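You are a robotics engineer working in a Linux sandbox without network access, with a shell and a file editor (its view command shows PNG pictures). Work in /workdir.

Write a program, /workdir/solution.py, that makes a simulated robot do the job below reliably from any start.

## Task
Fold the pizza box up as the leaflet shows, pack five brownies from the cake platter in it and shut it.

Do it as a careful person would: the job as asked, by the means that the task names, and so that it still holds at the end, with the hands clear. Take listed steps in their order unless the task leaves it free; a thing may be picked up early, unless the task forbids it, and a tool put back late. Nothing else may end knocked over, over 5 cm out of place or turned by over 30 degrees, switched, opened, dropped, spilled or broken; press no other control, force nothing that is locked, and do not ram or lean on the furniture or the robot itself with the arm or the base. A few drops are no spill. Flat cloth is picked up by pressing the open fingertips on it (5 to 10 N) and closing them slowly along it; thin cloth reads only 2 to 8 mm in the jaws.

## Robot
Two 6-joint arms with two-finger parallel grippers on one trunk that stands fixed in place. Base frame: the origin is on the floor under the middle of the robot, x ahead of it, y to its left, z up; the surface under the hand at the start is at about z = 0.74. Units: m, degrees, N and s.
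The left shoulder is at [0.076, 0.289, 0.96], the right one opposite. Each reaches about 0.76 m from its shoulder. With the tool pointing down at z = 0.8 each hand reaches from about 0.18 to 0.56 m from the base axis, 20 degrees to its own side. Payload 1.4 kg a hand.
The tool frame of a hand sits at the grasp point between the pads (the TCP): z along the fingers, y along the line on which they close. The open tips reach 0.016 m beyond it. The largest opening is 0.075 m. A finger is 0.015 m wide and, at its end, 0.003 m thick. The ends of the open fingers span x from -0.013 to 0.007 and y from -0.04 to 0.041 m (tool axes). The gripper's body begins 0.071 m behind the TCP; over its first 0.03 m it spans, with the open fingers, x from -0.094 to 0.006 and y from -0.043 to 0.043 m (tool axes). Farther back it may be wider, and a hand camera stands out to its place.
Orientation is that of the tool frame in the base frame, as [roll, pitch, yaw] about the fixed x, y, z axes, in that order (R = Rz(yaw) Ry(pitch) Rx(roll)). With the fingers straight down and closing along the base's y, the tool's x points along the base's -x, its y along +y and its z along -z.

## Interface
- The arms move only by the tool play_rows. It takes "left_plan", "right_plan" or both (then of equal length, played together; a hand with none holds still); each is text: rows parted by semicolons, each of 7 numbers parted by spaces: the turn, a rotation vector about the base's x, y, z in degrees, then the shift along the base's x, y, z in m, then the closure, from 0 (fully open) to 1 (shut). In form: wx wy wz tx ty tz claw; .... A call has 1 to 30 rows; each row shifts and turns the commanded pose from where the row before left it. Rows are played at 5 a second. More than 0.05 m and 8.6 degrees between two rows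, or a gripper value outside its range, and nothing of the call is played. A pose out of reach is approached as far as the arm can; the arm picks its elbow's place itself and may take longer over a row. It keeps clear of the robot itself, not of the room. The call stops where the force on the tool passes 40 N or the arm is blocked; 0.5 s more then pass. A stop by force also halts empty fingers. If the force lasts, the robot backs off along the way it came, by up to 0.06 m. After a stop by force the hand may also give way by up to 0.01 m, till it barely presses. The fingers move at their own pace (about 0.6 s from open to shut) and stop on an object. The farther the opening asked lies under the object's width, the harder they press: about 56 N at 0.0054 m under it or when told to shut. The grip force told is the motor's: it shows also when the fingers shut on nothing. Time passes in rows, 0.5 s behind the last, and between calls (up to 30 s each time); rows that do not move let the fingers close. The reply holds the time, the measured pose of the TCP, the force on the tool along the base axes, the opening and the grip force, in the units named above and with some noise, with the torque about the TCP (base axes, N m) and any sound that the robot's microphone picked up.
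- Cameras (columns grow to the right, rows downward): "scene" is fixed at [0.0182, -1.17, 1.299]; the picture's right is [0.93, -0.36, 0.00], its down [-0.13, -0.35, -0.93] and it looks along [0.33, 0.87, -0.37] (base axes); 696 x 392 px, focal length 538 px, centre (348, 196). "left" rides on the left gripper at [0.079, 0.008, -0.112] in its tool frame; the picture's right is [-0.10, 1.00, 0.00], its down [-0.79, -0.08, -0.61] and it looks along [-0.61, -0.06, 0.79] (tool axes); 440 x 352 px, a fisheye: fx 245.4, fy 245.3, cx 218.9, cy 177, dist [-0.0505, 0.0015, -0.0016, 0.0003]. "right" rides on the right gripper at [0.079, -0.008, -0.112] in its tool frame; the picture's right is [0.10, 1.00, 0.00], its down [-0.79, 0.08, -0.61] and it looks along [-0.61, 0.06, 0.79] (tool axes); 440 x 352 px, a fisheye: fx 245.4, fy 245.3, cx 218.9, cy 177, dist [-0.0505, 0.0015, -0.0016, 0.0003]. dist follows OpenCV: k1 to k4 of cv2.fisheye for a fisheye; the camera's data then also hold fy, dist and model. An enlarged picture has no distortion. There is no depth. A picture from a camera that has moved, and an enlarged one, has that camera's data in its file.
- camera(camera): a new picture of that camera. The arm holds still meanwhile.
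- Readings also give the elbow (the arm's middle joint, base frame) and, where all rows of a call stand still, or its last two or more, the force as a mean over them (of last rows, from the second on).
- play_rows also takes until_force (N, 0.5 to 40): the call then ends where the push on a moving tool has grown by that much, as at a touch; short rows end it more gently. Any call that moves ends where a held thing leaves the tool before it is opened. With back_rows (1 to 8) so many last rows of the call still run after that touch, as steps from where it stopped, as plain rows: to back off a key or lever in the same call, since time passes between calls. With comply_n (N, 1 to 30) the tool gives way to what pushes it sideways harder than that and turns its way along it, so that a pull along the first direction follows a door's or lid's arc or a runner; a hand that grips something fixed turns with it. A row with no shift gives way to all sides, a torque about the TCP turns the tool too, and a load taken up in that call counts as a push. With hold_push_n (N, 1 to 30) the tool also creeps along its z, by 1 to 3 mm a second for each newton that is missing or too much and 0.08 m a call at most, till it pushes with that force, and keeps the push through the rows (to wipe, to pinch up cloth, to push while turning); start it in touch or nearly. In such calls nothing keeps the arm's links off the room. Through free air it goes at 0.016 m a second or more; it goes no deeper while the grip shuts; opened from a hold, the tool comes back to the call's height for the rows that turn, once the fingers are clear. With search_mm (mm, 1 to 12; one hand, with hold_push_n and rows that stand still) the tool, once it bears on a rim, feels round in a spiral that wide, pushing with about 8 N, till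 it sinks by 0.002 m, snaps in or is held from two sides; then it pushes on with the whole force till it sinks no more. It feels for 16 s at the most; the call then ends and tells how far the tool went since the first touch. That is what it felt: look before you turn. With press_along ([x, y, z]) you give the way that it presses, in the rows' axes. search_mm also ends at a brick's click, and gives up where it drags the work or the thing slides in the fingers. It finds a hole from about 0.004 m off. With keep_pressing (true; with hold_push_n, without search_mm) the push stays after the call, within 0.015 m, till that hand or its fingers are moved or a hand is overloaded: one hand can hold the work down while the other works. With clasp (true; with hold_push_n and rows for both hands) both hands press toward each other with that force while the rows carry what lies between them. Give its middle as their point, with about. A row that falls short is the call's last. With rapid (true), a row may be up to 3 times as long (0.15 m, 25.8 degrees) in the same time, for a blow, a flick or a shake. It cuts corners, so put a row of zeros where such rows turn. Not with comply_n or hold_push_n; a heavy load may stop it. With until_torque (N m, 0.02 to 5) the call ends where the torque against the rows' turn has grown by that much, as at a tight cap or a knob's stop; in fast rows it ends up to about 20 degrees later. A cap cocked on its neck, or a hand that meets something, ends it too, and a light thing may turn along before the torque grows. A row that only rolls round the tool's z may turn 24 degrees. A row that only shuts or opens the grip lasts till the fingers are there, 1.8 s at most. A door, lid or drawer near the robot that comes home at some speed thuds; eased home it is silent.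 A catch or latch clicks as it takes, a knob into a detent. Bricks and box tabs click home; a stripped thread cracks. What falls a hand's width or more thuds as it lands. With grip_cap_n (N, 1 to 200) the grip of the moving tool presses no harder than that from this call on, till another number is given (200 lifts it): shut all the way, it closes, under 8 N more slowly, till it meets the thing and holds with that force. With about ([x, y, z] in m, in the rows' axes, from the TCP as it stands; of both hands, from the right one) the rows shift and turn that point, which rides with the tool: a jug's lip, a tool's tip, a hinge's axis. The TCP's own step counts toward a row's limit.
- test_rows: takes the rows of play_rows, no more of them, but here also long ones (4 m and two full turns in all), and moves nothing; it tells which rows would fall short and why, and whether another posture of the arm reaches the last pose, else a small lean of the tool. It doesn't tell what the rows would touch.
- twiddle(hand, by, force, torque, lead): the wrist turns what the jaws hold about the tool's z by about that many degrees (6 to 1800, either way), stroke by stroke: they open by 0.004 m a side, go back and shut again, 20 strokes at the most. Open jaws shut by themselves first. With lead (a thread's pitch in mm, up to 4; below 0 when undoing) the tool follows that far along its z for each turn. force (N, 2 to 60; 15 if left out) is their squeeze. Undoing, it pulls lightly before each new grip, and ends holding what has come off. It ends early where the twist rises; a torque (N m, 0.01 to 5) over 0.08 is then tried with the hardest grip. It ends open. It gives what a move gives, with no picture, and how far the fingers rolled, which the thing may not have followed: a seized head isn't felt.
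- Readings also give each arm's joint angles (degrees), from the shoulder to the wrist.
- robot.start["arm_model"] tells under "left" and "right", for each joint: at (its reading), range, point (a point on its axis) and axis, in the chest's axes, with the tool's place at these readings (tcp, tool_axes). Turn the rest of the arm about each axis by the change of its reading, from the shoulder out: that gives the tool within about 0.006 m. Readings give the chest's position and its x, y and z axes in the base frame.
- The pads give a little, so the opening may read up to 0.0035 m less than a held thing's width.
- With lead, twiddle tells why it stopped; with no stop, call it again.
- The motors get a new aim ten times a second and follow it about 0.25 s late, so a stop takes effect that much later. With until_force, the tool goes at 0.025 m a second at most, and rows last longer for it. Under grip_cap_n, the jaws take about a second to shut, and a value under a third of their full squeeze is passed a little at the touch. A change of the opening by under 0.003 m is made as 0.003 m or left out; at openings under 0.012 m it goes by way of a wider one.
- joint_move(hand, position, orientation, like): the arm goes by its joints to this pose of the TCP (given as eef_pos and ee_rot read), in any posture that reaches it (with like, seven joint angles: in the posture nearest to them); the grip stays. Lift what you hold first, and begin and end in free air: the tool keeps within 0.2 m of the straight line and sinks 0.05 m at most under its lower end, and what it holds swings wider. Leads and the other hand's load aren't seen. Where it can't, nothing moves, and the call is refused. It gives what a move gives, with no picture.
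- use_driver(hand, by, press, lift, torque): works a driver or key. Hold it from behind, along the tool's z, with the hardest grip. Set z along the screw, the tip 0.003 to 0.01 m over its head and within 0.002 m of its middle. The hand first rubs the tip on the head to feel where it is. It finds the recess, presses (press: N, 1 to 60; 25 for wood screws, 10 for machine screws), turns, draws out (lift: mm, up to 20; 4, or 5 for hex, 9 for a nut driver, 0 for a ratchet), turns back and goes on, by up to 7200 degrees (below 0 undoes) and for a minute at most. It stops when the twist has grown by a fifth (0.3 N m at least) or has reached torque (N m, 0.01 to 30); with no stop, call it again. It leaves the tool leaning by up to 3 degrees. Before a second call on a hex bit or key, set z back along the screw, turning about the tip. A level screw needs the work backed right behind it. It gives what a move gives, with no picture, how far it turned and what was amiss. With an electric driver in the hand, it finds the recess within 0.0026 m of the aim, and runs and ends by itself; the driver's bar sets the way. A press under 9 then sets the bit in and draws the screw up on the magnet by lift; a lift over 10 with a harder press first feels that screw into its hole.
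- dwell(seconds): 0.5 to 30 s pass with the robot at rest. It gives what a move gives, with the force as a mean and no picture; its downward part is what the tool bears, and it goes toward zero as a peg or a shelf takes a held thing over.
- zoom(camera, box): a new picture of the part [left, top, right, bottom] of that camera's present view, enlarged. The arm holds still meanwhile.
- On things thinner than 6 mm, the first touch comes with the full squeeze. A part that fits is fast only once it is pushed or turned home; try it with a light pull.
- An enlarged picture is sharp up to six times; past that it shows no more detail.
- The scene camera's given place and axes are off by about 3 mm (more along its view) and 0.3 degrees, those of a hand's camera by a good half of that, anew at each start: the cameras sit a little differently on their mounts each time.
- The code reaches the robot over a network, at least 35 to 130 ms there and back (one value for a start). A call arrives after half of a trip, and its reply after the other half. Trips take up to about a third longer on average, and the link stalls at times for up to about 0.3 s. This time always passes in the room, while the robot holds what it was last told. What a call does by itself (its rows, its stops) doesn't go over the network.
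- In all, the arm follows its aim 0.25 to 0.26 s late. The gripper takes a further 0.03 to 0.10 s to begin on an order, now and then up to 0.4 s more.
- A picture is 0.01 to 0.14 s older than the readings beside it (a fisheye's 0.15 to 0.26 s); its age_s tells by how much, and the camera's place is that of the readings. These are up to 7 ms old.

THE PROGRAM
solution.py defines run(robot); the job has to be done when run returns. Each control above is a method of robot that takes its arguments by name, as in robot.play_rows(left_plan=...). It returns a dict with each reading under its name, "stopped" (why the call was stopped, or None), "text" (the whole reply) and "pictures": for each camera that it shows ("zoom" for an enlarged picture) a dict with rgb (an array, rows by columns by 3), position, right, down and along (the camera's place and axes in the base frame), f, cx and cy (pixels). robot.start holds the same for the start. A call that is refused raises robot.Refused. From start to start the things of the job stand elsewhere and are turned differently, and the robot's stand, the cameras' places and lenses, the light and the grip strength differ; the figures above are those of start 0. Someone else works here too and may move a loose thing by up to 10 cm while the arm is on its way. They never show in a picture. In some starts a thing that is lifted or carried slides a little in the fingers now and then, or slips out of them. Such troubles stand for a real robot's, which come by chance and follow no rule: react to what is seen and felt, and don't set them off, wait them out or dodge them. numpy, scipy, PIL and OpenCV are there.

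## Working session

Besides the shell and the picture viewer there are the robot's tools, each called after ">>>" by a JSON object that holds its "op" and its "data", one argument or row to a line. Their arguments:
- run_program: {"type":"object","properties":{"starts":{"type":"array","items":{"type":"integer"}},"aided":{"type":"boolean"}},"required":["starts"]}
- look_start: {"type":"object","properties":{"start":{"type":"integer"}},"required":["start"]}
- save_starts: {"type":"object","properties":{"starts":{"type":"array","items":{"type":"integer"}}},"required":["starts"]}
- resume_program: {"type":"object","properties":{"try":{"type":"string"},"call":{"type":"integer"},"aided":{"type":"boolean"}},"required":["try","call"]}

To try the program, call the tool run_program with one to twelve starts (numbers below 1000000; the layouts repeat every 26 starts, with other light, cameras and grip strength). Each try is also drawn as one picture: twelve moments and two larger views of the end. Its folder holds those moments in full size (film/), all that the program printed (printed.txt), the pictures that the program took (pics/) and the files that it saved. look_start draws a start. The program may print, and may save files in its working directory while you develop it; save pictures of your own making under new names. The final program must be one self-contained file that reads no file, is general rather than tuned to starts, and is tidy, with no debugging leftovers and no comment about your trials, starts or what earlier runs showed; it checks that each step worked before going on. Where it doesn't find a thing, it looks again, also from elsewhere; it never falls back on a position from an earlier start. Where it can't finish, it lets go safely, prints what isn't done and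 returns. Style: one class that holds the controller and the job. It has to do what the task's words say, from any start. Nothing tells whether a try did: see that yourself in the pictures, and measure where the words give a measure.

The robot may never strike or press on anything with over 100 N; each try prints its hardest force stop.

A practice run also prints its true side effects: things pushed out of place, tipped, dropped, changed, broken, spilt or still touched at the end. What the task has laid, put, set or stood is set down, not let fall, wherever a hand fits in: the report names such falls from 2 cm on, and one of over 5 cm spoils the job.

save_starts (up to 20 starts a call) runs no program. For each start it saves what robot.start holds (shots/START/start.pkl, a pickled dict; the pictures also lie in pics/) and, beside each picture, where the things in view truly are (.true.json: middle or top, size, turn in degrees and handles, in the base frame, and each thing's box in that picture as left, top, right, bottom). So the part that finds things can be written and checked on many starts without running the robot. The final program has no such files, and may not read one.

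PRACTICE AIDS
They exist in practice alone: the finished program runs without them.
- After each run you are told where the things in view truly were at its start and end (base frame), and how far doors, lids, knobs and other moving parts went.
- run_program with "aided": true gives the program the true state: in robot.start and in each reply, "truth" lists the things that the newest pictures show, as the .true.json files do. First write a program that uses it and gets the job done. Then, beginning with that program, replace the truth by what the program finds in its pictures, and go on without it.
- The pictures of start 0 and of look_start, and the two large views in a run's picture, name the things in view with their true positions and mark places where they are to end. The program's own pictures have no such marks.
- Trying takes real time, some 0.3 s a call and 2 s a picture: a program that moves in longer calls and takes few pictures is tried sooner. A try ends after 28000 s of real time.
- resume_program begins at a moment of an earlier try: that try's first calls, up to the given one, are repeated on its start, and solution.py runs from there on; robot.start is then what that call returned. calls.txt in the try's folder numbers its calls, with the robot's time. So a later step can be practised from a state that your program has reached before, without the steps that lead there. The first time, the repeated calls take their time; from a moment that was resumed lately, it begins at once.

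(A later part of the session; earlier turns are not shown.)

```bash
cd /workdir; cat src/f_wall.py src/g_lid.py src/h_pack.py src/i_shut.py
```

```text
    # ------------------------------------------------------------ the front wall

    def wall_way(self, finger, y, z, lean, width, push=0, lift=0, squeeze=0, beyond=0):
        """The tip of the outer (1) or inner (-1) finger is at y, z across the front wall. Lengths are in mm."""
        return self.way(vec(-16, y, z) / 1000, turn(X, -lean) @ attitude(), (width - squeeze) / 1000,
                        TIP + vec(0, finger * width / 2, beyond) / 1000, vec(0, -push, lift))

    def hook_phases(self):
        """Waypoints to get under the inner wall, to grip it, to bend its own crease against the table, and to let go."""
        outer, crease = partial(self.wall_way, 1), partial(self.wall_way, 0, beyond=25)
        return [[outer(220, 60, 42, 40), outer(218, 10, 42, 40)],
                [outer(216, 2, 42, 40), outer(216, 2, 42, 40, 0, -2), outer(215, 2, 42, 40, 0, -2), outer(212, 2, 42, 40, 1, -1),
                 outer(198, 4, 42, 40, 2.5), outer(191, 28, 42, 40, 2, 0.5), outer(179, 49, 42, 30, 1.5, 1),
                 outer(170, 38, 42, 15, 1.5, 1), outer(169, 37, 42, 3, 1.5, 1, 3)],
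                [crease(159, 5, 35, 0, 0, -4), crease(159, 4, 20, 0, 0, -11), crease(159, 4, -30, 0, 0, -11)],
                [crease(157, 15, -28, 0), crease(147, 38, -28, 0, 1, 1), crease(132, 50, -28, 0, 1.5, 1), crease(150, 33, 0, 0)],
                [crease(150, 35, 0, 30), crease(150, 90, 0, 30)]]

    def roll_phases(self):
        """Waypoints to raise the front wall, to bring the inner wall down over the ears, to squeeze it home and to let go."""
        outer, inner = partial(self.wall_way, 1), partial(self.wall_way, -1)
        return [[outer(175, 70, 48, 75), outer(158, 10, 48, 75)],
                [outer(141, 12, 48, 75, 1, 1), outer(134, 27, 48, 75, 2.5, 2.8), outer(121, 37, 48, 75, 4, 2),
                 outer(106, 41, 48, 75, 5, 0.5)],
                [inner(69, 81, 48, 54, 5, 0), inner(64, 62, 34, 49, 3.8, -1.9), inner(68, 42, 20, 40, 3.8, -3)],
                [inner(76, 27, 6, 28, 4, -2), inner(85, 19, 0, 18, 4, -1)],
                [inner(93, 18, 0, 10, 4, -2, 10)],
                [inner(85, 18, 0, 27), inner(85, 100, 0, 27)]]

    def lift_inner_wall(self):
        choice = self.arrange([Choice(0, 'left', partial(self.pinch_phases, 'inner wall', -0.022, attitude()))])
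        self.pinch('left', choice.phases())

    def roll_front_wall(self):
        self.arrange([Choice(0, 'left', partial(self.wall_phases))], list(product((0, -0.03), (-0.05, -0.07, -0.085))), 18, 'front wall')
        above, under, twist, rise, away = self.hook_phases()
        if self.settle({'left': above}, 0.002):
            self.move({'left': under[:7]}, step=0.012)
            self.move({'left': under[7:]}, step=0.012, still=2)
            for part in twist[:2], twist[2:], rise[:3], rise[3:]:
                self.move({'left': part}, step=0.012)
        self.settle({'left': away}, 0.03)
        self.mark('hooked')
        if self.robot.ang['inner wall'] < 25:
            return
        self.roll()

    def roll(self):
        above, rise, over, down, home, away = self.roll_phases()
        if self.settle({'left': above}, 0.003):
            for part in (rise, *([w] for w in over + down)):
                self.move({'left': part}, step=0.008, still=1)
            self.move({'left': home}, still=4, grip_cap_n=200)
        self.settle({'left': away}, 0.03)

    def wall_phases(self):
        return self.hook_phases() + self.roll_phases()

    # ------------------------------------------------------------ the back wall and the lid

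    # For a panel as the blank lies flat: a point of its crease, the jaws astride of it, the corner of the jaws
    # that is nearest to the crease, and how far from the crease that corner grips.
    ASTRIDE = {
        'far back ear': (vec(0.146, -0.098, 0), turn(Y, 90) @ attitude(90), vec(-0.027, 0, -0.012), 0),
        'near back ear': (vec(-0.146, -0.098, 0), turn(Y, -90) @ attitude(90), vec(-0.027, 0, -0.012), 0),
        'far wing': (vec(0.092, -0.308, 0), turn(Z, 24) @ attitude(roll=90), vec(0.007, 0, 0.016), 0.025),
        'near wing': (vec(-0.092, -0.308, 0), turn(Z, -24) @ turn(Y, 180) @ attitude(roll=90), vec(0.007, 0, 0.016), 0.025),
        'flap': (vec(0, -0.3457, 0), turn(Z, -25) @ attitude(roll=90), vec(0.002, 0, 0.016), 0.014),
    }

    def posed(self, name, angles):
        """Rotation and shift that take a panel from the flat blank into the box frame, with some hinges at these angles."""
        folds = self.state[FOLDS].copy()
        folds[[HINGES.index(hinge) for hinge in angles]] = np.radians(list(angles.values()))
        return (part[NAMES.index(name)] for part in fold_blank(folds))

    def jaw_way(self, hinge, raised, twist, width, off=0.0, up=0.0, bent=None, pull=0):
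        """The jaws are astride of a panel of the lid, which is twisted so far; off and up take them away from it."""
        crease, tool, lead, reach = self.ASTRIDE[hinge]
        rotation, shift = self.posed('lid', {'back wall': raised, 'lid': self.angle('lid') if bent is None else bent})
        swing = turn(np.cross(PANELS[hinge].outward, Z), twist)
        return self.way(rotation @ (crease + reach * swing @ PANELS[hinge].outward + up * Z) + shift, rotation @ swing @ tool,
                        width, lead + off * Z, -pull * rotation[:, 1], lead)

    def vee_way(self, hinge, raised, slant, width, gap=0.0, off=0.0, depth=0.03):
        """One finger is behind a panel's parent, gap away from it, and the other beyond the standing panel."""
        (crease, tool, lead, _), panel = self.ASTRIDE[hinge], PANELS[hinge]
        rotation, shift = self.posed(panel.parent, {'back wall': raised})
        return self.way(rotation @ (crease - depth * panel.outward - (CARD / 2 + gap) * Z) + shift,
                        rotation @ turn(np.cross(panel.outward, Z), -slant) @ tool, width,
                        lead + vec(0, -np.sign(tool[2, 1]) * max(width, 0.006) / 2, off))

    def wall_grip(self, height=17, width=0.0, press=0):
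        """The left hand's jaws are astride of the front wall, their tips so many mm up; it may hold the box down."""
        return self.way(vec(-16, 98, height) / 1000, attitude(), width, force=-press * Z, at=TIP - 0.06 * Y * (press > 5))

    def twist_phases(self, hinge, raised, bend):
        """Waypoints to grip a panel of the raised lid, to twist it over and back to where it rests, and to let go."""
        rest, settled = self.angle('back wall'), 0.6 * bend - 6
        first = 28 * (hinge == 'near wing')
        return [[self.jaw_way(hinge, rest, first, OPEN, 0.085, 0.04), self.jaw_way(hinge, rest, first, OPEN, 0.08)],
                [self.jaw_way(hinge, rest, first, 0.065)], [self.jaw_way(hinge, rest, first, 0)],
                [self.jaw_way(hinge, rest + (raised - rest) * min(2 * share, 1), first + share * (bend - first), 0)
                 for share in np.linspace(0, 1, 11)],
                [self.jaw_way(hinge, raised + share * (rest - raised), bend + share * (settled - bend), 0) for share in (0.25, 0.5, 0.75, 1)],
                [self.jaw_way(hinge, rest, settled, 0.025, off) for off in (0, 0.04, 0.08)]]

    def squeeze_phases(self, hinge, raised):
        """Waypoints to come astride of a standing panel and its parent, to squeeze them flat and to let go."""
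        rest, vee = self.angle('back wall'), partial(self.vee_way, hinge)
        slant, gap, depth = (55, 0.006, 0.03) if 'ear' in hinge else (0, 0.018, 0.056)
        return [[vee(rest, slant, OPEN, gap, off) for off in (0.078, 0.062)], [vee(rest, slant, OPEN, gap)],
                [vee((rest + raised) / 2, (slant + 48) / 2, OPEN), vee(raised, 48, OPEN)],
                [vee(raised, *step, depth=depth) for step in ((46, 0.062), (38, 0.052), (22, 0.038))]
                + [vee(raised, *step, depth=(depth + 0.03) / 2) for step in ((8, 0.022), (0, 0.008))],
                [vee(raised, 0, 0, depth=(depth + 0.03) / 2)],
                [vee(raised, 0, 0.03), vee(raised, 0, OPEN), vee((rest + raised) / 2, 0, OPEN), vee(rest, 0, OPEN, gap),
                 vee(rest, 0, OPEN, gap, 0.07)]]

    def take_box(self, height=17, opening=0.045):
        """Grip the front wall with the left hand."""
        self.glide('left', self.wall_grip(100, opening))
        self.look('left')
        self.settle({'left': [self.wall_grip(65, opening)]}, 0.003)
        self.move({'left': [self.wall_grip(height, opening)]}, step=0.02)
        self.move({'left': [self.wall_grip(height)]}, still=2, grip_cap_n=200)

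    def leave_box(self, height=17, opening=0.04):
        self.bracing.clear()
        self.settle({'left': [self.wall_grip(height), self.wall_grip(height, opening), self.wall_grip(75, opening)]}, 0.03, step=0.02)

    def present(self, x, y, yaw, tilt):
        """Take the box that the left hand grips to a place, and stand it there, tipped on its front edge."""
        self.bracing.pop('left', None)
        self.state[TILT] = np.radians(max(tilt, 7))
        ways = [lifted(self.wall_grip(), 0.008)]
        self.state[BOX] = x, y, np.radians(yaw)
        self.settle({'left': ways + [lifted(self.wall_grip(), 0.008)]}, 0.004, step=0.025)
        self.reset(TILT, np.radians(tilt), np.radians(2 * (tilt > 0)))
        self.move({'left': [self.wall_grip(), self.wall_grip(press=3 if tilt else 14)]}, step=0.012)
        self.bracing['left'] = Brace(NONE, np.eye(3), 12)
        self.disturb(0.006, 2)

    def raise_lid(self):
        """Grip the flap of the tipped box, and raise the back wall with it while the box comes down."""
        near, close, around, pinch = (self.jaw_way('flap', -4, 10, width, off, bent=-3)
                                      for width, off in ((OPEN, 0.08), (OPEN, 0.05), (OPEN, 0), (0, 0)))
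        self.glide('right', near, 0.03)
        self.settle({'right': [close, around]}, 0.005)
        self.move({'right': [pinch]}, still=2)
        plans, tilt = {hand: [] for hand in HANDS}, self.state[TILT]
        for share in np.linspace(1, 0, 6):
            self.reset(TILT, tilt * share, 0)
            plans['left'].append(self.wall_grip(press=3))
            plans['right'].append(self.jaw_way('flap', 36 - 40 * share, 10 * share, 0, bent=-3 * share, pull=2 - 2 * share))
        plans['left'].append(self.wall_grip(press=14))
        self.move(plans, step=0.015)
        self.move({'right': [self.jaw_way('flap', raised, twist, 0, bent=bent, pull=2)
                             for raised, bent, twist in ((50, 4, 0), (63, 6, -4), (76, 8, -8), (90, 12, -12))]}, step=0.02, still=2)
        self.move({'right': [self.jaw_way('flap', raised, 0, 0, bent=bent) for raised, bent in ((76, 6), (60, 3), (45, 0), (32, 0))]}, step=0.025)
        self.settle({'right': [self.jaw_way('flap', 32, 0, OPEN, off, bent=0) for off in (0, 0.06)]}, 0.03)
        self.disturb(0.006, 2)
        self.expect('lid', -1, 2)
        self.expect('flap', 0, 3)
        self.expect('back wall', 26, 8)

    def peer(self, way):
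        self.settle({'right': self.over_the_box('right', way) if self.angle('back wall') < 10 else [way]}, 0.01, step=0.05)
        self.observe('right', self.snap('right'))

    def twist(self, hinge, raised, bend):
        self.peer(self.twist_phases(hinge, raised, bend)[0][0])
        near, around, grip, twist, back, away = self.twist_phases(hinge, raised, bend)
        self.settle({'right': near[1:] + around}, 0.004)
        self.move({'right': grip}, still=2)
        self.move({'right': twist}, step=0.02, still=2)
        self.move({'right': back + away}, step=0.02)
        self.expect(hinge, 0.6 * bend - 12, 6)
        self.expect('back wall', self.angle('back wall'), 5)

    def squeeze(self, hinge, raised):
        self.peer(self.squeeze_phases(hinge, raised)[0][0])
        near, around, slant, close, flat, away = self.squeeze_phases(hinge, raised)
        self.settle({'right': near[1:] + around}, 0.004)
        self.move({'right': slant + close}, step=0.014)
        self.move({'right': flat}, still=3)
        self.settle({'right': away}, 0.03, step=0.025)
        self.expect(hinge, 94, 6)

    # ------------------------------------------------------------ packing the brownies

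    # Two columns of slots: X, the Y where a brownie comes down, and the Y that it is then moved up to.
    SLOTS = [(x, *ys) for ys in ((-0.04, -0.058), (0.018, -0.005), (0.056, 0.048)) for x in (0.04, -0.04)]
    GENTLE = 3.5

    def easiest(self, choices, clear=True):
        """The choice whose waypoints are best within reach and clear of the box, or None if none will do."""
        rim, best = self.obstacles()[0], (-20, None)
        for choice in sorted(choices, key=lambda choice: choice.cost):
            if 12 - choice.cost > best[0]:
                ways = stack(choice.phases())
                margin = min(self.margin(choice.hand, ways).min(), self.leeway(ways, rim).min() if clear else np.inf)
                best = max(best, (min(margin, 12, 3 * margin) - choice.cost, choice), key=lambda entry: entry[0])
        return best[1]

    @staticmethod
    def astride(spot, heading, pitch, short, width, up=0.0):
        """The jaws are astride of a brownie that stands on spot, their tips so far short of its middle."""
        tool = attitude(heading, pitch)
        tip = spot + (up + 0.001 + 0.007 * sin(pitch)) * Z - short * turn(Z, heading)[:, 0]
        return Way(tip - tool @ TIP, tool, width, np.zeros(6))

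    def pick_ways(self, heading, pitch, short, spot):
        """Waypoints to look at a brownie from higher up and from close by, to stand astride of it and to lift it."""
        at = partial(self.astride, spot, heading, pitch, short)
        return [at(0.07, 0.11), at(0.07, 0.04), at(0.07), at(0, 0.075)]

    def place_ways(self, heading, pitch, short, slot):
        """Waypoints to bring a brownie over a slot, down, up to its neighbour, to let go and to come away."""
        origin, axes = self.box_frame()
        down, home = (origin + axes @ vec(slot[0], y, CARD) for y in slot[1:])
        return [self.astride(spot, heading + np.degrees(self.state[BOX][2]), pitch, short, width, up) for spot, width, up in (
            (down, 0.047, 0.075), (down, 0.047, 0.003), (home, 0.047, 0.002), (home, 0.047, -0.001), (home, 0.062, 0), (home, 0.062, 0.08))]

    def spot_brownie(self, hand, near, reach):
        """Look for the brownie that is nearest to a spot: its spot and yaw, and how its spot shifts with its height."""
        picture = self.snap(hand)
        found = self.find_brownies(hand, picture, near[2] - TABLE, near[:2], vec(reach, reach))
        found = found[(found[:, 3] > 0.6) & ~self.is_packed(found)]
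        if not len(found):
            return None
        x, y, yaw, _ = found[np.linalg.norm(found[:, :2] - near[:2], axis=1).argmin()]
        ray = self.eye(hand, picture, self.state)[0] - vec(x, y, near[2] + BROWNIE[2])
        return vec(x, y, near[2]), yaw, ray / ray[2]

    def pick(self, spot, yaw):
        """Lift the brownie that is near a spot. Tells which hand holds it and how, or None."""
        for _ in range(3):
            turns = (0,) if spot[0] > self.platter_edge else (0, 90, -90)
            choice = self.easiest([
                Choice(0.12 * pitch + 0.4 * abs(skew) + 500 * short + 0.01 * abs(quarter), hand,
                       partial(self.pick_ways, yaw + quarter + skew, pitch, short, spot))
                for hand, quarter, skew, pitch, short in product(HANDS, turns, (0, 7, -7, 14, -14), range(8, 57, 6), (0, 0.009))])
            if not choice:
                return None
            hand, grip = choice.hand, choice.phases.args[:3]
            self.park(OTHER[hand])
            self.glide(hand, choice.phases()[0], 0.01)
            first = self.spot_brownie(hand, spot, 0.12)
            if not first:
                return None
            planned, (spot, yaw, slope) = vec(*spot[:2], yaw / 400), first
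            if np.abs(planned - [*spot[:2], yaw / 400]).max() > 0.03:
                continue
            self.settle({hand: self.pick_ways(*grip, spot)[1:2]}, 0.004)
            second = self.spot_brownie(hand, spot, 0.04)
            if not second or np.linalg.norm(second[0] - spot) > 0.015:
                continue
            parallax = second[2] - slope
            spot = second[0] + second[2] * np.clip(parallax @ (spot - second[0]) / (parallax @ parallax + 0.1), -0.008, 0.008)
            _, close, around, up = self.pick_ways(*grip, spot)
            self.settle({hand: [close]}, 0.003)
            self.move({hand: [around]}, step=0.015, still=1)
            self.move({hand: [around._replace(width=0)]}, step=0.1, still=3, grip_cap_n=self.GENTLE)
            if not self.holds(hand):
                self.move({hand: [around]}, still=2)
                up = up._replace(width=OPEN)
            self.move({hand: [up]}, step=0.025)
            if self.holds(hand):
                return hand, *grip[1:]
        return None

    def holds(self, hand):
        return abs(self.width(hand) - BROWNIE[0]) < 0.007

    def carry(self, hand, way):
        """Take what the hand holds to a waypoint, as low as the box lets it."""
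        start, rim = self.aim[hand], self.obstacles()[0]
        tools = spin(np.linspace(0, 1, 12)[:, None] * rotvec_of(way.tool @ start.tool.T)) @ start.tool
        for height in np.arange(0, 0.13, 0.02):
            if self.leeway(Way(np.linspace(start.tcp, way.tcp, 12) + height * Z, tools, 0.06, None), rim).min() > 18:
                break
        self.settle({hand: [lifted(start, height), lifted(way, height), way][:3 if height else 2]}, 0.003)

    def place(self, hand, picked, short, slot):
        """Set the brownie that a hand holds, picked at some pitch, down in a slot."""
        choice = self.easiest([Choice(0.2 * abs(pitch - picked) + 0.1 * pitch, hand, partial(self.place_ways, heading, pitch, short, slot))
                               for heading, pitch in product((90, -90), range(0, 46, 5))])
        if not choice:
            raise GiveUp('the box is out of reach')
        self.carry(hand, choice.phases()[0]._replace(width=0))
        self.observe(hand, self.snap(hand))
        *ways, released, away = choice.phases()
        above, down, *home = (way._replace(width=0) for way in ways)
        if self.holds(hand) and self.settle({hand: [above]}, 0.003):
            self.move({hand: [down]}, step=0.02, still=1)
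            self.move({hand: home}, step=0.01, still=1)
            self.move({hand: [released]}, step=0.1, still=2)
        self.move({hand: [away]})
        self.disturb(0.002, 0.5)

    def on_floor(self, brownies):
        """Where brownies (rows that begin with x, y) are in the box frame."""
        origin, axes = self.box_frame()
        return (brownies[:, :2] - origin[:2]) @ axes[:2, :2]

    def is_packed(self, brownies):
        """Which brownies lie in one of the box's columns, clear of where the lid's wings and flap go."""
        across, along = self.on_floor(brownies).T
        return (np.abs(np.abs(across) - 0.042) < 0.02) & (np.abs(along + 0.008) < 0.069)

    def look_in(self, hand):
        """The brownies that are seen in the box."""
        choice = self.easiest([Choice(0.1 * pitch + 2 * np.linalg.norm(rotvec_of(attitude(heading) @ self.aim[hand].tool.T)), hand,
                                      lambda tool=attitude(heading, pitch): [self.way(NONE, tool, OPEN, 0.21 * Z)])
                               for heading, pitch in product((90, 45, 0, -45, -90), (0, 10, 20, 30))])
        self.glide(hand, choice.phases()[0])
        found = self.find_brownies(hand, self.look(hand), CARD, self.state[BOX][:2], vec(0.11, 0.11))
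        return found[np.abs(self.on_floor(found)).max(1) < 0.085]

    def note_brownies(self, hand, picture):
        """Add the brownies that a picture shows outside the box's columns to those that are known."""
        for brownie in self.find_brownies(hand, picture, PLATTER, vec(0.48, 0), vec(0.3, 0.42)):
            if brownie[3] > 0.6 and not self.is_packed(brownie[None])[0]:
                self.loose = [known for known in self.loose if np.linalg.norm(known[:2] - brownie[:2]) > 0.042] + [brownie]

    def seek_brownies(self):
        """Look over the platter and the table with both hands."""
        self.loose = []
        for hand, side in zip(HANDS, (1, -1)):
            self.park(OTHER[hand])
            for x, pitch in ((self.platter_edge - 0.17, 35), (0.36, 0)):
                self.glide(hand, Way(vec(min(x, 0.48), 0.1 * side, TABLE + 0.24), attitude(-10 * side, pitch), OPEN, np.zeros(6)))
                self.note_brownies(hand, self.snap(hand))

    def pack(self):
        """Bring brownies into the box till five are seen in it."""
        inside = np.zeros((0, 4))
        for _ in range(9):
            taken = self.on_floor(inside)
            free = [slot for slot in self.SLOTS if np.all(np.any(np.abs(taken - slot[:2]) > (0.062, 0.046), 1))]
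            astray = inside[~self.is_packed(inside)]
            if not self.loose and not len(astray):
                self.seek_brownies()
            self.loose.sort(key=lambda brownie: -brownie[1])
            if not free or not (self.loose or len(astray)):
                break
            x, y, yaw, _ = astray[0] if len(astray) else self.loose.pop()
            held = self.pick(vec(x, y, TABLE + (PLATTER if x > self.platter_edge else 0.002)), yaw)
            if held:
                self.place(*held, free[0])
            inside = self.look_in(held[0] if held else 'left' if y > 0 else 'right')
            self.say('inside', self.on_floor(inside) * 1000, inside[:, 2:] * [1, 10])
            if len(inside) >= 5 and self.is_packed(inside).all():
                return
        if len(inside) < 5:
            raise GiveUp('only %d brownies are in the box' % len(inside))

    # ------------------------------------------------------------ shutting the lid

    def lid_way(self, across, pitch, raised, bent, along, lean, off=0.0, push=0.0):
        """The shut fingers touch the lid's outer face, so far along it from its hinge."""
        rotation, shift = self.posed('lid', {'back wall': raised, 'lid': bent})
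        spot = vec(across, -0.1525 - along, -CARD / 2 - 0.002 - off)
        return self.way(rotation @ spot + shift, turn(Y, -pitch) @ attitude(roll=lean), 0,
                        force=push * (rotation[:, 2] + 0.5 * rotation[:, 1] * (bent < 60)))

    def shut_phases(self, across, pitch):
        rest, at = self.angle('back wall'), partial(self.lid_way, across, pitch)
        return [[at(rest, 0, along, 72, 0.022) for along in (0.235, 0.165)],
                [at(*step, push=1) for step in ((rest + 8, 0, 0.165, 72), (45, 0, 0.165, 72), (62, 3, 0.16, 70),
                                                (80, 8, 0.15, 68), (92, 17, 0.14, 64))],
                [at(90, 9, 0.14, 64, push=0.5)],
                [at(*step, push=2) for step in ((92, 28, 0.13, 58), (92, 42, 0.12, 50), (92, 55, 0.11, 40))],
                [at(*step, push=3) for step in ((90, 66, 0.105, 32), (88, 76, 0.1, 27))],
                [at(88, 90, 0.1, 22, push=push) for push in (4, 8)],
                [at(90, 90, along, 18, push=push) for along, push in ((0.11, 3), (0.17, 3), (0.17, 14))],
                [at(90, 90, 0.17, 18, off) for off in (0.004, 0.03, 0.12)]]

    def shut(self):
        choice = self.easiest([Choice(60 * abs(across) + 0.1 * pitch, 'right', lambda grip=(across, pitch): [
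            phase[-1] for phase in self.shut_phases(*grip)] + self.shut_phases(*grip)[0]) for across, pitch in product((0, 0.025, 0.05, -0.03), (0, 12, 24))], False)
        grip = choice.phases.__defaults__[0]
        self.say('shut', grip)
        self.park('right')
        self.take_box(28, 0.03)
        self.move({'left': [self.wall_grip(28, press=12)]}, step=0.012)
        self.bracing['left'] = Brace(NONE, np.eye(3), 12)
        under, rise, ease, wings, low, home, press, away = self.shut_phases(*grip)
        self.glide('right', lifted(under[0]._replace(tcp=under[0].tcp - 0.04 * Y), 0.12))
        self.settle({'right': [under[0]._replace(tcp=under[0].tcp - 0.04 * Y)] + under}, 0.005)
        self.move({'right': rise}, step=0.016, still=1)
        self.mark('risen')
        self.move({'right': ease}, step=0.014, still=1)
        self.leave_box(28, 0.03)
        self.settle({'left': [self.wall_way(0, 125, 70, 35, 0), self.wall_way(0, 112, 27, 35, 0)]}, 0.003)
        self.move({'left': [self.wall_way(0, 106, 27, 35, 0)]}, step=0.01)
        self.mark('backstop')
        for part in wings[:1], wings[1:2], wings[2:], low[:1], low[1:], home[:1], home[1:]:
            self.move({'right': part}, step=0.014, still=1)
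            if self.robot.tilt > 8:
                raise GiveUp('tipped')
        self.mark('home')
        self.settle({'left': [self.wall_way(0, 135, 50, 35, 0), self.wall_way(0, 230, 150, 20, 0)]}, 0.03)
        self.move({'right': press}, step=0.014, still=3)
        self.mark('pressed')
        self.settle({'right': away}, 0.03, step=0.012)
```

```bash
cd /workdir; cat dev/wrap.py dev/fake.py dev/mk.sh dev/lg.sh; ls runs | tail -30; nproc; free -g
```

```text
# ---------------------------------------------------------------- DEV
import os, sys, pickle, glob, traceback
np.set_printoptions(precision=1, suppress=True, linewidth=220)
START = int(re.findall(r'start(\d+)', os.getcwd())[-1]) if 'start' in os.getcwd() else -1
def short(n): return {'front wall':'FW','wall top':'WT','inner wall':'IW','back wall':'BW','lid':'L','flap':'FL'}.get(n) or n[0]+''.join(w[0] for w in n.split()[1:]).upper()
def own(n): return n[10:].replace('left', 'far').replace('right', 'near').replace('lid wing', 'wing').replace('lid flap', 'flap')
def pad(j):
    n = TILT + 1 - len(j.state); j.state = np.pad(j.state, (0, n)); j.spread = np.pad(j.spread, (0, n))
class Spy:
    def __init__(s, robot):
        s.r, s.start, s.n, s.Refused = robot, robot.start, 0, robot.Refused
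        s.ang, s.seen, s.box, s.br, s.t, s.tilt = {}, {}, None, [], 0, 0; s.take(robot.start)
    def take(s, r):
        s.t = r.get('time_s', s.t); T = r.get('truth') or []
        s.seen = {own(t['name']): t['now'] for t in T if 'now' in t}; s.ang.update(s.seen)
        for t in T:
            if t['name'] == 'pizza box': s.box = vec(*t['centre'][:2], (t['yaw'] + 360) % 360 - 180); s.tilt = t['tilt']
        b = [t for t in T if t['name'] == 'brownie']
        if b: s.br = b
    def __getattr__(s, name):
        def f(**k):
            r = getattr(s.r, name)(**k); s.n += 1; s.take(r); s.last = r; return r
        return f
class Dev(PizzaBoxJob):
    SAVE = None
    def __init__(s, robot, resume=None):
        s.out = open('log.txt', 'w', buffering=1); s.snaps = {}; s.pics = []; s.told = {}
        super().__init__(Spy(robot))
        if resume:
            S = pickle.load(open(glob.glob('/workdir/runs/%s_start%d' % (resume, START))[0] + '/snaps.pkl', 'rb'))
            t = min(S, key=lambda t: abs(t - robot.start['time_s'])); d = pickle.loads(S[t]); s.robot.n = d.pop('n'); s.robot.ang = {**d.pop('ang'), **s.robot.ang}
            d['aim'] = {h: Way(*w) for h, w in d['aim'].items()}; d['bracing'] = {h: Brace(*w) for h, w in d.get('bracing', {}).items()}; s.__dict__.update(d); pad(s); s.snaps[t] = S[t]; s.say('resumed at call', s.robot.n, 't', t, robot.start['time_s'])
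    def say(s, *a): print(*a, file=s.out)
    def keep(s):
        d = {k: v for k, v in s.__dict__.items() if k not in ('robot', 'out', 'snaps', 'pics', 'told', 'hold', 'out_dir')}
        d['aim'] = {h: tuple(w) for h, w in s.aim.items()}; d['bracing'] = {h: tuple(w) for h, w in s.bracing.items()}
        d['reading'] = {k: v for k, v in s.reading.items() if k != 'pictures'}
        s.snaps[s.robot.t] = pickle.dumps({**d, 'n': s.robot.n, 'ang': dict(s.robot.ang)})
    def where(s):
        fr = [f for f in traceback.extract_stack() if f.name not in ('move', 'where', 'observe', 'head', 'settle', 'glide', 'look', 'push', '<module>', 'run', 'main')]
        return '%s:%d' % (fr[-1].name[:9], fr[-1].lineno)
    def head(s):
        R = s.robot; ch = {n: v for n, v in R.seen.items() if abs(v - s.told.get(n, 0)) >= 1}; s.told.update(ch)
        b = '' if R.box is None else ' B%.0f,%.0f,%.1f%s' % (R.box[0] * 1e3, R.box[1] * 1e3, R.box[2], ' tilt%s' % R.tilt if R.tilt else '')
        if b == s.told.get('b'): b = ''
        else: s.told['b'] = b
        return '#%d t%.0f %s%s %s' % (R.n, R.t, s.where(), b, ' '.join('%s=%.0f' % (short(n), v) for n, v in ch.items()))
    def move(s, plans, *a, **k):
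        ok = super().move(plans, *a, **k); o = ''
        for h in plans:
            p, T = s.in_box(h, TIP + (s.FINGER(h) if hasattr(s, 'FINGER') else 0)); F = np.array(s.reading[h + '_contact_force']) @ s.box_frame()[1]
            o += ' |%s %.0f,%.0f,%.0f w%.1f g%.0f F%.0f,%.0f,%.0f' % (h[0], *p * 1e3, s.width(h) * 1e3, s.reading[h + '_gripper_force'], *F)
        x = [l for l in s.reading['text'].split('\n') if 'out of reach' in l or 'ound' in l[:8] or 'hear' in l or 'lick' in l]
        s.say(s.head() + o, (s.reading['stopped'] or '')[-110:], *[l[-150:] for l in x]); s.keep()
        return ok
    def rebase(s, *a, **k):
        super().rebase(*a, **k)
        if len(s.aim) == 2: s.keep()
    def observe(s, hand, picture):
        s.pics.append(dict(n=s.robot.n, hand=hand, pic=picture, state=s.state.copy(), spread=s.spread.copy(), reading={k: v for k, v in s.reading.items() if k not in ('pictures', 'truth')}, aim=dict(s.aim), sighted=set(s.sighted), ang=dict(s.robot.ang), box=s.robot.box))
        ok = super().observe(hand, picture); R = s.robot; e = s.state[BOX]
        A = ' '.join('%s~%.0f(%.0f)±%.0f' % (short(n), s.angle(n), R.ang.get(n, 0), s.doubt(n)) for n in HINGES if max(abs(s.angle(n)), abs(R.ang.get(n, 0))) > 1.5)
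        s.say(s.head(), 'SEE', hand[0], 'ok' if ok else 'FAIL', '%.2f %d %s' % (s.match[0], s.match[1], 'anew' * s.match[2]), 'est %.0f,%.0f,%.1f' % (e[0] * 1e3, e[1] * 1e3, np.degrees(e[2])), A); s.keep()
        return ok
    def plan(s, choices, places, *a):
        import time; t = time.process_time(); m, i, c, b = r = super().plan(choices, places, *a); A = getattr(c.phases, 'args', ())[:4]
        eul = lambda T: Rotation.from_matrix(T @ np.diag([-1., 1, -1])).as_euler('zxy', degrees=True).round()
        s.say('PLAN m%.0f place%s %s' % (m, (places[i] * [1e3, 1e3, 57.3]).round() if i else '-', c.hand[0]), *[eul(x) if np.ndim(x) == 2 else x for x in A], *((b.spot[:2] * 1e3, eul(b.tool)) if b else ()), 'cpu%.1f' % (time.process_time() - t)); return r
    def slide_box(s, place):
        s.say('SLIDE to %.0f,%.0f,%.0f' % (place[0] * 1e3, place[1] * 1e3, np.degrees(place[2]))); return super().slide_box(place)
    def survey(s):
        br = s.robot.br; super().survey(); br = br or s.robot.br
        if not hasattr(s, 'platter_edge'): s.platter_edge = np.mean([t['centre'][0] for t in br]) - 0.036 + s.state[BOX][0] - s.robot.box[0]
    def mark(s, tag):
        R = s.robot; m = 'MARK %s #%d t%.0f ' % (tag, R.n, R.t) + ' '.join('%s=%.0f' % (short(n), v) for n, v in R.ang.items() if abs(v) > 1.5); s.say(m); print(m); s.keep()
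def main(robot, steps, resume=None, cls=None):
    j = (cls or Dev)(robot, resume)
    try: steps(j)
    except GiveUp as e: print('GIVEUP', e); j.say('GIVEUP', e)
    except Exception: print(traceback.format_exc()[-700:]); j.say(traceback.format_exc())
    j.mark('end'); pickle.dump(j.snaps, open('snaps.pkl', 'wb')); pickle.dump([{**p, 'aim': {h: tuple(w) for h, w in p['aim'].items()}} for p in j.pics], open('pics.pkl', 'wb'))
# offline dry run: kinematics only, pictures are skipped.  fake.py START [RUN CALL]
import sys,os,pickle,glob,json,time,numpy as np
os.makedirs('/tmp/dry',exist_ok=True); os.chdir('/tmp/dry'); sys.path.insert(0,'/tmp')
import job as J
from scipy.spatial.transform import Rotation as R
class Fake:
    Refused=RuntimeError
    def __init__(s,n,run=None,call=None):
        s.start=pickle.load(open('/workdir/shots/%d/start.pkl'%(n%26),'rb')); s.t=0; J.START=n
        s.start['truth']=json.load(open(glob.glob('/workdir/shots/%d/**/*scene*.true.json'%(n%26),recursive=True)[0]))['things']
        if run:
            S=pickle.load(open('/workdir/runs/%s_start%d/snaps.pkl'%(run,n),'rb'))
            s.t,d=min(((t,pickle.loads(v)) for t,v in S.items()),key=lambda p:abs(p[1]['n']-int(call)))
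            s.start.update(d['reading']); s.start['time_s']=s.t; s.start['truth']=[]
        s.r=dict(s.start)
    def play_rows(s,left_plan=None,right_plan=None,rapid=False,**k):
        r=dict(s.r); r['text']=''; r['stopped']=None
        for h,p in(('left',left_plan),('right',right_plan)):
            if not p: continue
            rows=np.array([[float(v) for v in x.split()] for x in p.split(';')]); assert len(rows)<=30
            P=np.array(r[h+'_eef_pos']); M=R.from_euler('xyz',r[h+'_ee_rot'],degrees=True)
            for x in rows:
                assert np.linalg.norm(x[:3])<=8.6*(3 if rapid else 1) and np.linalg.norm(x[3:6])<=0.05*(3 if rapid else 1)
                P=P+x[3:6]; M=R.from_rotvec(np.radians(x[:3]))*M
            r[h+'_eef_pos']=P; r[h+'_ee_rot']=M.as_euler('xyz',degrees=True); r[h+'_grip_width']=0.075*(1-rows[-1,6]); n=len(rows)
        s.t+=n*0.2+0.6; r['time_s']=s.t; r.pop('truth',None); s.r=r; return r
    def camera(s,camera): return {'pictures':{camera:s.start['pictures'][camera]}}
    def zoom(s,camera,box): return {'pictures':{'zoom':s.start['pictures'][camera]}}
    def dwell(s,seconds): return s.r
def obs(s,hand,picture):
    s.match=(1,0,False)
    for h in J.HINGES:
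        if s.doubt(h)>8: s.expect(h,25 if h=="wall top" else 95 if h=="flap" else 90,2)
    return True
J.PizzaBoxJob.observe=obs; J.PizzaBoxJob.learn_fingertips=lambda *a:None
J.FRICTION_LAG[:]=0
_sw=J.PizzaBoxJob.sweep
J.PizzaBoxJob.sweep=lambda s,*a:(_sw(s,*a),146)[1]
LOOSE=[[0.55,y,0,0.9] for y in (-0.15,-0.07,0.005,0.08,0.16)]; PACK=[]
def fb(s,hand,picture,height,near,reach):
    A=np.array(LOOSE+PACK).reshape(-1,4); return A[np.all(np.abs(A[:,:2]-near)<=reach,1)]
J.PizzaBoxJob.find_brownies=fb; J.PizzaBoxJob.holds=lambda s,h:True
if hasattr(J.PizzaBoxJob,'place'):
    _p=J.Dev.place
    def pl(s,hand,a,b,slot):
        LOOSE.pop(int(np.argmin([abs(l[1]-s.aim[hand].tcp[1]) for l in LOOSE]))); _p(s,hand,a,b,slot); o,ax=s.box_frame(); PACK.append([*(o+ax@[slot[0],slot[2],0])[:2],0,0.9])
    J.Dev.place=pl
if __name__=='__main__':
    t=time.process_time(); J.run(Fake(int(sys.argv[1]),*sys.argv[2:])); print('cpu',time.process_time()-t)
#!/bin/bash
cd /workdir; cat src/[a-y]_*.py dev/wrap.py $1 > solution.py; cp solution.py /tmp/job.py; python3 -m py_compile solution.py && rm -rf __pycache__
#!/bin/bash
# lg.sh RUN START FROM TO [regex]: compact log
awk -v a=$3 -v b=$4 '/^#[0-9]+ /{n=substr($1,2)+0} n>=a&&n<=b' /workdir/runs/$1_start$2/log.txt | grep -E "${5:-.}" | sed -E 's/ g[0-9]{2} / /g; s/ g0 / /g; s/ w0.0//g; s/ w7[45]\.[0-9]//g; s/(left|right) hand out of reach.*(would meet the|joint) ([a-z0-9]+).*short by ([0-9.]+) m.*/OOR \3 \4/; s/ t[0-9]+ / /; s/:[0-9]+//; s/ cpu.*//; s/[a-zA-Z]+~-?[01]\(-?[012]\)±[0-9]+ ?//g; s/ +/ /g' | cut -c1-${W:-150}
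032_start1
033_start1
034_start1
035_start1
035_start13
035_start20
035_start4
035_start6
036_start1
036_start13
036_start20
036_start4
036_start6
037_start1
038_start1
039_start1
040_start1
041_start1
042_start1
043_start1
044_start1
045_start1
046_start1
047_start1
048_start1
049_start1
050_start1
051_start1
052_start1
053_start1
2
               total        used        free      shared  buff/cache   available
Mem:               3           0           3           0           0           3
Swap:              0           0           0
```

```bash
cd /workdir; W=170 dev/lg.sh 036 1 0 135
```

```text
#1 park B325,-22,-5.0 |r -7,-454,220 F-0,0,-1 
#2 survey |l 16,92,219 F-2,1,-2 OOR 4 0.03
#3 survey |l 11,82,218 F-2,1,-1 OOR 4 0.024
#4 survey |l 7,72,219 F0,0,0 OOR 4 0.021
#5 survey SEE l ok 0.93 245 anew est 322,-25,-4.0 
#6 survey |l 0,106,141 F1,-1,1 
#7 survey SEE l ok 0.83 115 est 320,-21,-5.1 
#8 survey |l 43,-2,85 F-1,1,0 
#9 survey SEE l ok 0.95 148 est 320,-22,-5.8 
#10 park |l -68,467,224 F2,1,1 
#11 survey |r 13,-159,221 F-1,-1,-1 OOR 4 0.029
#12 survey |r 11,-156,220 F-0,-1,0 OOR 4 0.023
#13 survey |r 9,-154,220 F-1,-1,-1 OOR 4 0.02
#14 survey SEE r ok 0.99 279 anew est 313,-19,-4.7 
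#15 survey |r 28,-261,146 F0,1,-0 
#16 survey SEE r ok 0.92 92 est 310,-22,-4.3 
#17 survey |r 63,-137,84 F-2,-0,1 
#18 survey SEE r ok 0.99 162 est 309,-22,-4.4 
PLAN m17 place- r far side -0.075 [90. 0. 0.] 168 [-20. 85.] [ 0. -18. 0.]
#19 arrange |r 154,-76,89 F-2,-2,0 
#20 brace |l -17,84,24 F0,0,0 
#21 brace |l -22,85,4 F0,-0,25 
#22 arrange SEE r ok 0.97 138 est 306,-21,-4.3 
#23 pinch |r 152,-75,12 F-1,-2,1 
#24 pinch |r 154,-72,1 F-1,1,22 
#25 pinch |r 149,-73,1 w67.2 F-1,-0,22 
#26 pinch fS=5 |r 120,-71,35 w48.1 F1,0,12 
#27 pinch |r 151,-75,87 F-3,-1,-1 
#28 crease SEE r ok 0.96 137 est 309,-22,-4.4 fS~6(5)±3
#29 sweep |r 154,-75,12 F-1,-1,-0 
#30 stroke B313,-26,-11.0 fBE=-29 fS=148 nFE=1 fFE=-29 |r 51,-79,19 F4,0,26 |l -24,84,4 F-3,1,25 
#31 sweep fS=78 fBE=-12 fFE=-12 |r 114,-79,41 F-2,-1,1 |l -24,83,4 F1,-0,22 
#32 sweep |r 116,-77,109 F1,1,-0 
felt 161.03457435036043
#33 crease SEE r ok 0.75 158 est 309,-28,-10.0 fS~87(78)±1 fFE~-0(-12)±0 fBE~0(-12)±0
MARK far side #33 fFE=-12 fBE=-12 fS=78
PLAN m-28 place- r near side 0.075 [90. 0. 0.] 168 [60. 85.] [ 90. -30. 0.]
PLAN m17 place[379. 0. -6.] r near side -0.075 [90. 0. 0.] 168 [-20. 85.] [ 0. -18. 0.]
SLIDE to 379,0,-6
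#34 let_go |l -40,85,103 F-0,1,0 
#35 slide_box |l 5,132,28 F1,0,1 |r 41,-239,28 F-0,0,0 
#36 slide_box |l -0,128,3 F1,1,13 |r 38,-240,4 F0,0,10 
#37 slide_box B374,-5,-7.0 |l 1,131,2 F-5,-2,9 |r 49,-235,3 F-4,-0,6 
#38 slide_box |l 2,131,2 F-4,-1,8 |r 49,-235,3 F-2,-0,7 
#39 slide_box |l 1,131,2 F-5,-1,11 |r 49,-235,3 F1,1,7 
#40 slide_box |l -1,93,109 F1,0,-1 |r 45,-272,114 F-1,-1,-1 
#41 slide_box SEE l ok 0.78 104 est 375,1,-7.5 fS~80(78)±1 fFE~-0(-12)±0 fBE~0(-12)±0
#42 slide_box SEE r ok 0.91 124 est 366,-9,-8.1 fS~80(78)±1 fFE~-0(-12)±0 fBE~-0(-12)±0
PLAN m5 place- r near side -0.04 [90. 0. 0.] 168 [-20. 85.] [ 0. -30. 0.]
#43 arrange |r -150,-42,88 F0,1,1 
#44 brace |l -20,84,26 F-1,0,1 
#45 brace |l -20,85,3 F0,-1,23 
#46 arrange SEE r ok 0.88 95 est 365,-6,-8.5 fS~79(77)±1 fFE~-0(-12)±0 fBE~-0(-12)±0
#47 pinch |r -153,-38,14 F1,0,1 
#48 pinch |r -154,-41,10 F0,0,0 
#49 pinch |r -154,-43,11 F-0,1,-1 
#50 pinch |r -154,-34,4 F3,1,22 
#51 pinch |r -150,-33,4 w66.2 g8 F1,1,21 
#52 pinch nS=8 |r -124,-39,32 w49.7 F-3,-2,10 
#53 pinch |r -153,-36,90 F2,1,-1 
#54 crease SEE r ok 0.79 59 est 364,-5,-8.7 fS~78(77)±2 fFE~-0(-12)±0 fBE~-0(-12)±0 nS~10(8)±3
#55 sweep |r -157,-41,15 F0,0,1 
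#56 stroke B382,-5,-4.0 nS=148 nFE=-32 nBE=-32 |r -60,-42,20 F-5,-1,26 |l -18,82,3 F2,-0,23 
#57 sweep nS=78 nBE=-15 nFE=-15 |r -113,-41,38 F1,1,-2 |l -16,83,3 F-0,0,24 
#58 sweep |r -112,-42,108 F1,-1,-1 
felt 154.9787614882736
#59 crease SEE r FAIL 0.39 87 anew est 364,-5,-8.7 fS~78(77)±2 fFE~-0(-12)±0 fBE~-0(-12)±0 nS~83(78)±5 nFE~-0(-15)±0 nBE~0(-15)±0
#60 let_go |l -16,83,102 F0,-0,-0 
#61 crease |r -58,-66,214 F0,1,-0 
#62 crease SEE r ok 0.90 194 est 372,-8,-5.5 fS~76(77)±1 fFE~-0(-12)±0 fBE~-0(-12)±0 nS~77(78)±1 nFE~-0(-15)±0 nBE~0(-15)±0
MARK near side #62 fFE=-12 nFE=-15 nBE=-15 fBE=-12 fS=77 nS=78
PLAN m14 place- r far back ear [ 0.1 -0.1 0. ] [-60. 0. 0.] 150 [ 0. 135.] [0. 0. 0.]
#63 arrange |r 131,-139,101 F-1,-1,-1 
#64 brace |l 1,134,25 F-0,0,0 
#65 brace |l -2,136,3 F-1,1,14 
#66 arrange SEE r ok 0.89 134 est 372,-8,-5.5 fS~76(77)±1 fFE~-0(-12)±0 fBE~-0(-12)±0 nS~77(78)±1 nFE~-0(-15)±0 nBE~0(-15)±0
#67 nudge |r 130,-138,60 F-0,-1,1 
#68 nudge |r 131,-137,23 F-1,-0,1 
#69 nudge fBE=154 fS=70 |r 86,-64,36 F-3,-1,0 
#70 nudge fBE=79 |r 65,-117,116 F-1,0,-1 
#71 fold_ear SEE r ok 0.91 154 est 372,-9,-5.6 fS~70(70)±1 fFE~-0(-12)±0 fBE~84(79)±2 nS~76(78)±1 nFE~-0(-15)±0 nBE~0(-15)±0
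PLAN m14 place- r near back ear [-0.1 -0.1 0. ] [30. 0. 0.] 150 [ 0. 135.] [0. 0. 0.]
#72 arrange |r -146,-137,96 F2,1,0 
#73 arrange SEE r ok 0.96 154 est 373,-8,-5.4 fS~70(70)±1 fFE~-0(-12)±0 fBE~83(79)±2 nS~76(78)±1 nFE~-0(-15)±0 nBE~0(-15)±0
#74 nudge |r -146,-139,59 F0,-0,0 
#75 nudge nBE=-11 nS=74 |r -148,-139,21 F-1,-1,4 
#76 nudge nBE=141 nS=73 |r -85,-76,37 F-0,-2,1 
#77 nudge nBE=72 fS=73 |r -65,-124,119 F0,-0,-1 
#78 fold_ear SEE r ok 0.96 127 est 372,-8,-5.5 fS~70(73)±2 fFE~-0(-12)±0 fBE~83(79)±3 nS~72(73)±2 nFE~-0(-15)±0 nBE~81(72)±12
PLAN m-9 place- l far front ear [0.1 0.1 0. ] [30. 0. 0.] 150 [ 0. -70.] [0. 0. 0.]
PLAN m16 place[355. 0. 0.] l far front ear [0.1 0.1 0. ] [60. 0. 0.] 150 [ 0. -135.] [0. 0. 0.]
SLIDE to 355,0,0
#79 let_go |l -2,137,102 F-1,1,-1 
#80 slide_box |l 1,131,28 F-1,0,1 |r 1,-239,25 F0,1,0 
#81 slide_box |l -0,130,3 F0,0,11 |r -2,-240,2 F-1,0,9 
#82 slide_box B371,3,0.0 |l -0,130,4 F5,-1,9 |r -1,-235,2 F-3,-2,6 
#83 slide_box |l -1,131,4 F6,-1,8 |r -0,-235,2 F-2,-2,8 
#84 slide_box |l -1,131,4 F5,-0,8 |r -0,-235,2 F-2,-1,7 
#85 slide_box |l -3,131,111 F-0,-0,-1 |r -0,-235,113 F0,0,-0 
#86 slide_box SEE l ok 0.82 135 est 359,0,-1.6 fS~70(73)±2 fFE~-0(-12)±0 fBE~83(79)±3 nS~73(73)±1 nFE~-0(-15)±0 nBE~81(72)±12
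#87 slide_box SEE r ok 0.93 177 est 360,1,-1.3 fS~71(73)±1 fFE~-0(-12)±0 fBE~83(79)±3 nS~73(73)±1 nFE~-0(-15)±0 nBE~82(72)±12
PLAN m11 place- l far front ear [0.1 0.1 0. ] [60. 0. 0.] 150 [ 0. -135.] [0. 0. 0.]
#88 arrange |l 135,139,95 F-2,1,0 
#89 brace |r -2,-135,25 F0,-0,1 
#90 brace |r 1,-136,3 F0,-0,16 
#91 arrange SEE l ok 0.71 64 est 357,2,-0.9 fS~71(73)±1 fFE~-0(-12)±0 fBE~83(79)±3 nS~73(73)±1 nFE~-0(-15)±0 nBE~82(72)±12
#92 nudge |l 134,137,60 F-1,-0,-0 
#93 nudge |l 136,140,19 F1,0,-0 
#94 nudge fFE=153 fS=67 |l 90,67,37 F-2,1,1 
#95 nudge fFE=79 |l 69,122,119 F1,-1,-0 
#96 fold_ear SEE l ok 0.80 98 est 358,3,-0.9 fS~67(67)±1 fFE~84(79)±2 fBE~83(79)±3 nS~73(73)±1 nFE~-0(-15)±0 nBE~82(72)±12
PLAN m10 place- l near front ear [-0.1 0.1 0. ] [-30. 0. 0.] 150 [ 0. -135.] [0. 0. 0.]
#97 arrange |l -152,134,92 F2,-0,0 
#98 arrange SEE l ok 0.94 106 est 358,3,-1.0 fS~67(67)±1 fFE~84(79)±2 fBE~83(79)±3 nS~73(73)±1 nFE~-0(-15)±0 nBE~82(72)±12
#99 nudge |l -153,139,55 F-0,-1,1 
#100 nudge |l -154,138,17 F-1,-1,4 
#101 nudge nFE=148 nS=70 |l -84,66,37 F0,1,1 
#102 nudge nFE=76 |l -67,119,118 F0,-0,-0 
#103 fold_ear SEE l ok 0.90 123 est 358,5,-0.7 fS~67(67)±2 fFE~84(79)±2 fBE~83(79)±4 nS~69(70)±1 nFE~81(76)±12 nBE~82(72)±12
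MARK ears #103 fFE=79 nFE=76 nBE=72 fBE=79 fS=67 nS=70
PLAN m10 place- l inner wall -0.018 [0. 0. 0.] [ 0. -70.] [0. 0. 0.]
#104 let_go |r -1,-138,99 F0,0,-0 
#105 arrange |l -17,178,89 F-1,1,-0 
#106 brace |r 1,-69,27 F1,0,0 
#107 brace |r -1,-71,4 F-0,-1,15 
#108 arrange SEE l ok 0.92 102 est 359,3,-0.7 fS~68(67)±2 fFE~84(79)±3 fBE~83(79)±4 nS~70(70)±1 nFE~81(76)±12 nBE~82(72)±12
#109 pinch |l -18,174,14 F-0,0,-0 
#110 pinch |l -18,175,2 F1,-4,23 
#111 pinch |l -19,176,2 w62.4 g8 F-0,-2,22 
#112 pinch IW=13 WT=16 fFE=90 |l -19,175,17 w52.7 g6 F1,4,12 OOR other 0.005
#113 pinch IW=-1 WT=2 |l -19,184,22 w71.3 F-0,5,16 OOR other 0.007
#114 pinch fFE=79 |l -11,141,46 F0,1,0 
#115 pinch |l -17,177,88 F-1,-0,-1 
#116 lift_inne SEE l ok 0.82 88 est 358,4,-0.9 WT~11(2)±6 IW~5(-1)±1 fS~69(68)±2 fFE~84(79)±3 fBE~83(79)±4 nS~70(70)±1 nFE~80(76)±12 nBE~82(72)±12
MARK iw #116 fFE=79 nFE=76 nBE=72 fBE=79 fS=68 nS=70
PLAN m8 place- l far side [0.1 0.1 0. ] [ 45. 0. -15.] 98 [ 0. -135.] [0. 0. 0.]
PLAN m8 place- l far side [0.1 0.1 0. ] [ 45. 0. -15.] 98 [ 0. -135.] [0. 0. 0.]
#117 let_go |r -1,-73,102 F-0,0,-0 
#118 park |r -48,-452,224 F1,-1,0 
#119 arrange |l 142,70,102 F-2,2,-0 
#120 brace |r -0,-136,27 F1,0,1 
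#121 brace |r 0,-134,3 F-0,0,17 
#122 arrange SEE l ok 0.93 66 est 358,1,-1.0 IW~5(-1)±1 fS~67(68)±1 fFE~83(79)±2 fBE~83(79)±5 nS~70(70)±2 nFE~81(76)±12 nBE~82(72)±12
#123 nudge |l 145,69,64 F0,-0,1 
#124 nudge |l 145,70,23 F-1,0,1 
#125 nudge B370,3,0.0 tilt2 BW=2 fS=92 |l 109,72,37 F5,-0,-1 
#126 nudge B370,3,0.0 BW=-0 fS=78 |l 127,71,111 F1,0,-0 
PLAN m21 place- l near side [-0.1 0.1 0. ] [0. 0. 0.] 98 [ 0. -135.] [0. 0. 0.]
#127 arrange |l -146,67,100 F1,-1,-1 
#128 arrange SEE l ok 0.92 100 est 358,1,-0.6 IW~5(-1)±1 fS~80(78)±2 fFE~83(79)±3 fBE~81(79)±2 nS~70(70)±2 nFE~80(76)±12 nBE~82(72)±12
#129 nudge |l -150,70,65 F-0,-0,0 
#130 nudge |l -150,72,24 F-1,0,0 
#131 nudge nS=92 |l -115,73,40 F-3,1,1 
#132 nudge nS=78 |l -134,70,114 F0,-0,-1 
#133 steps SEE l ok 0.91 106 est 358,2,-0.7 IW~5(-1)±1 fS~79(78)±2 fFE~82(79)±3 fBE~81(79)±2 nS~83(78)±4 nFE~80(76)±12 nBE~82(72)±13
MARK end #133 fFE=79 nFE=76 nBE=72 fBE=79 fS=78 nS=78
```

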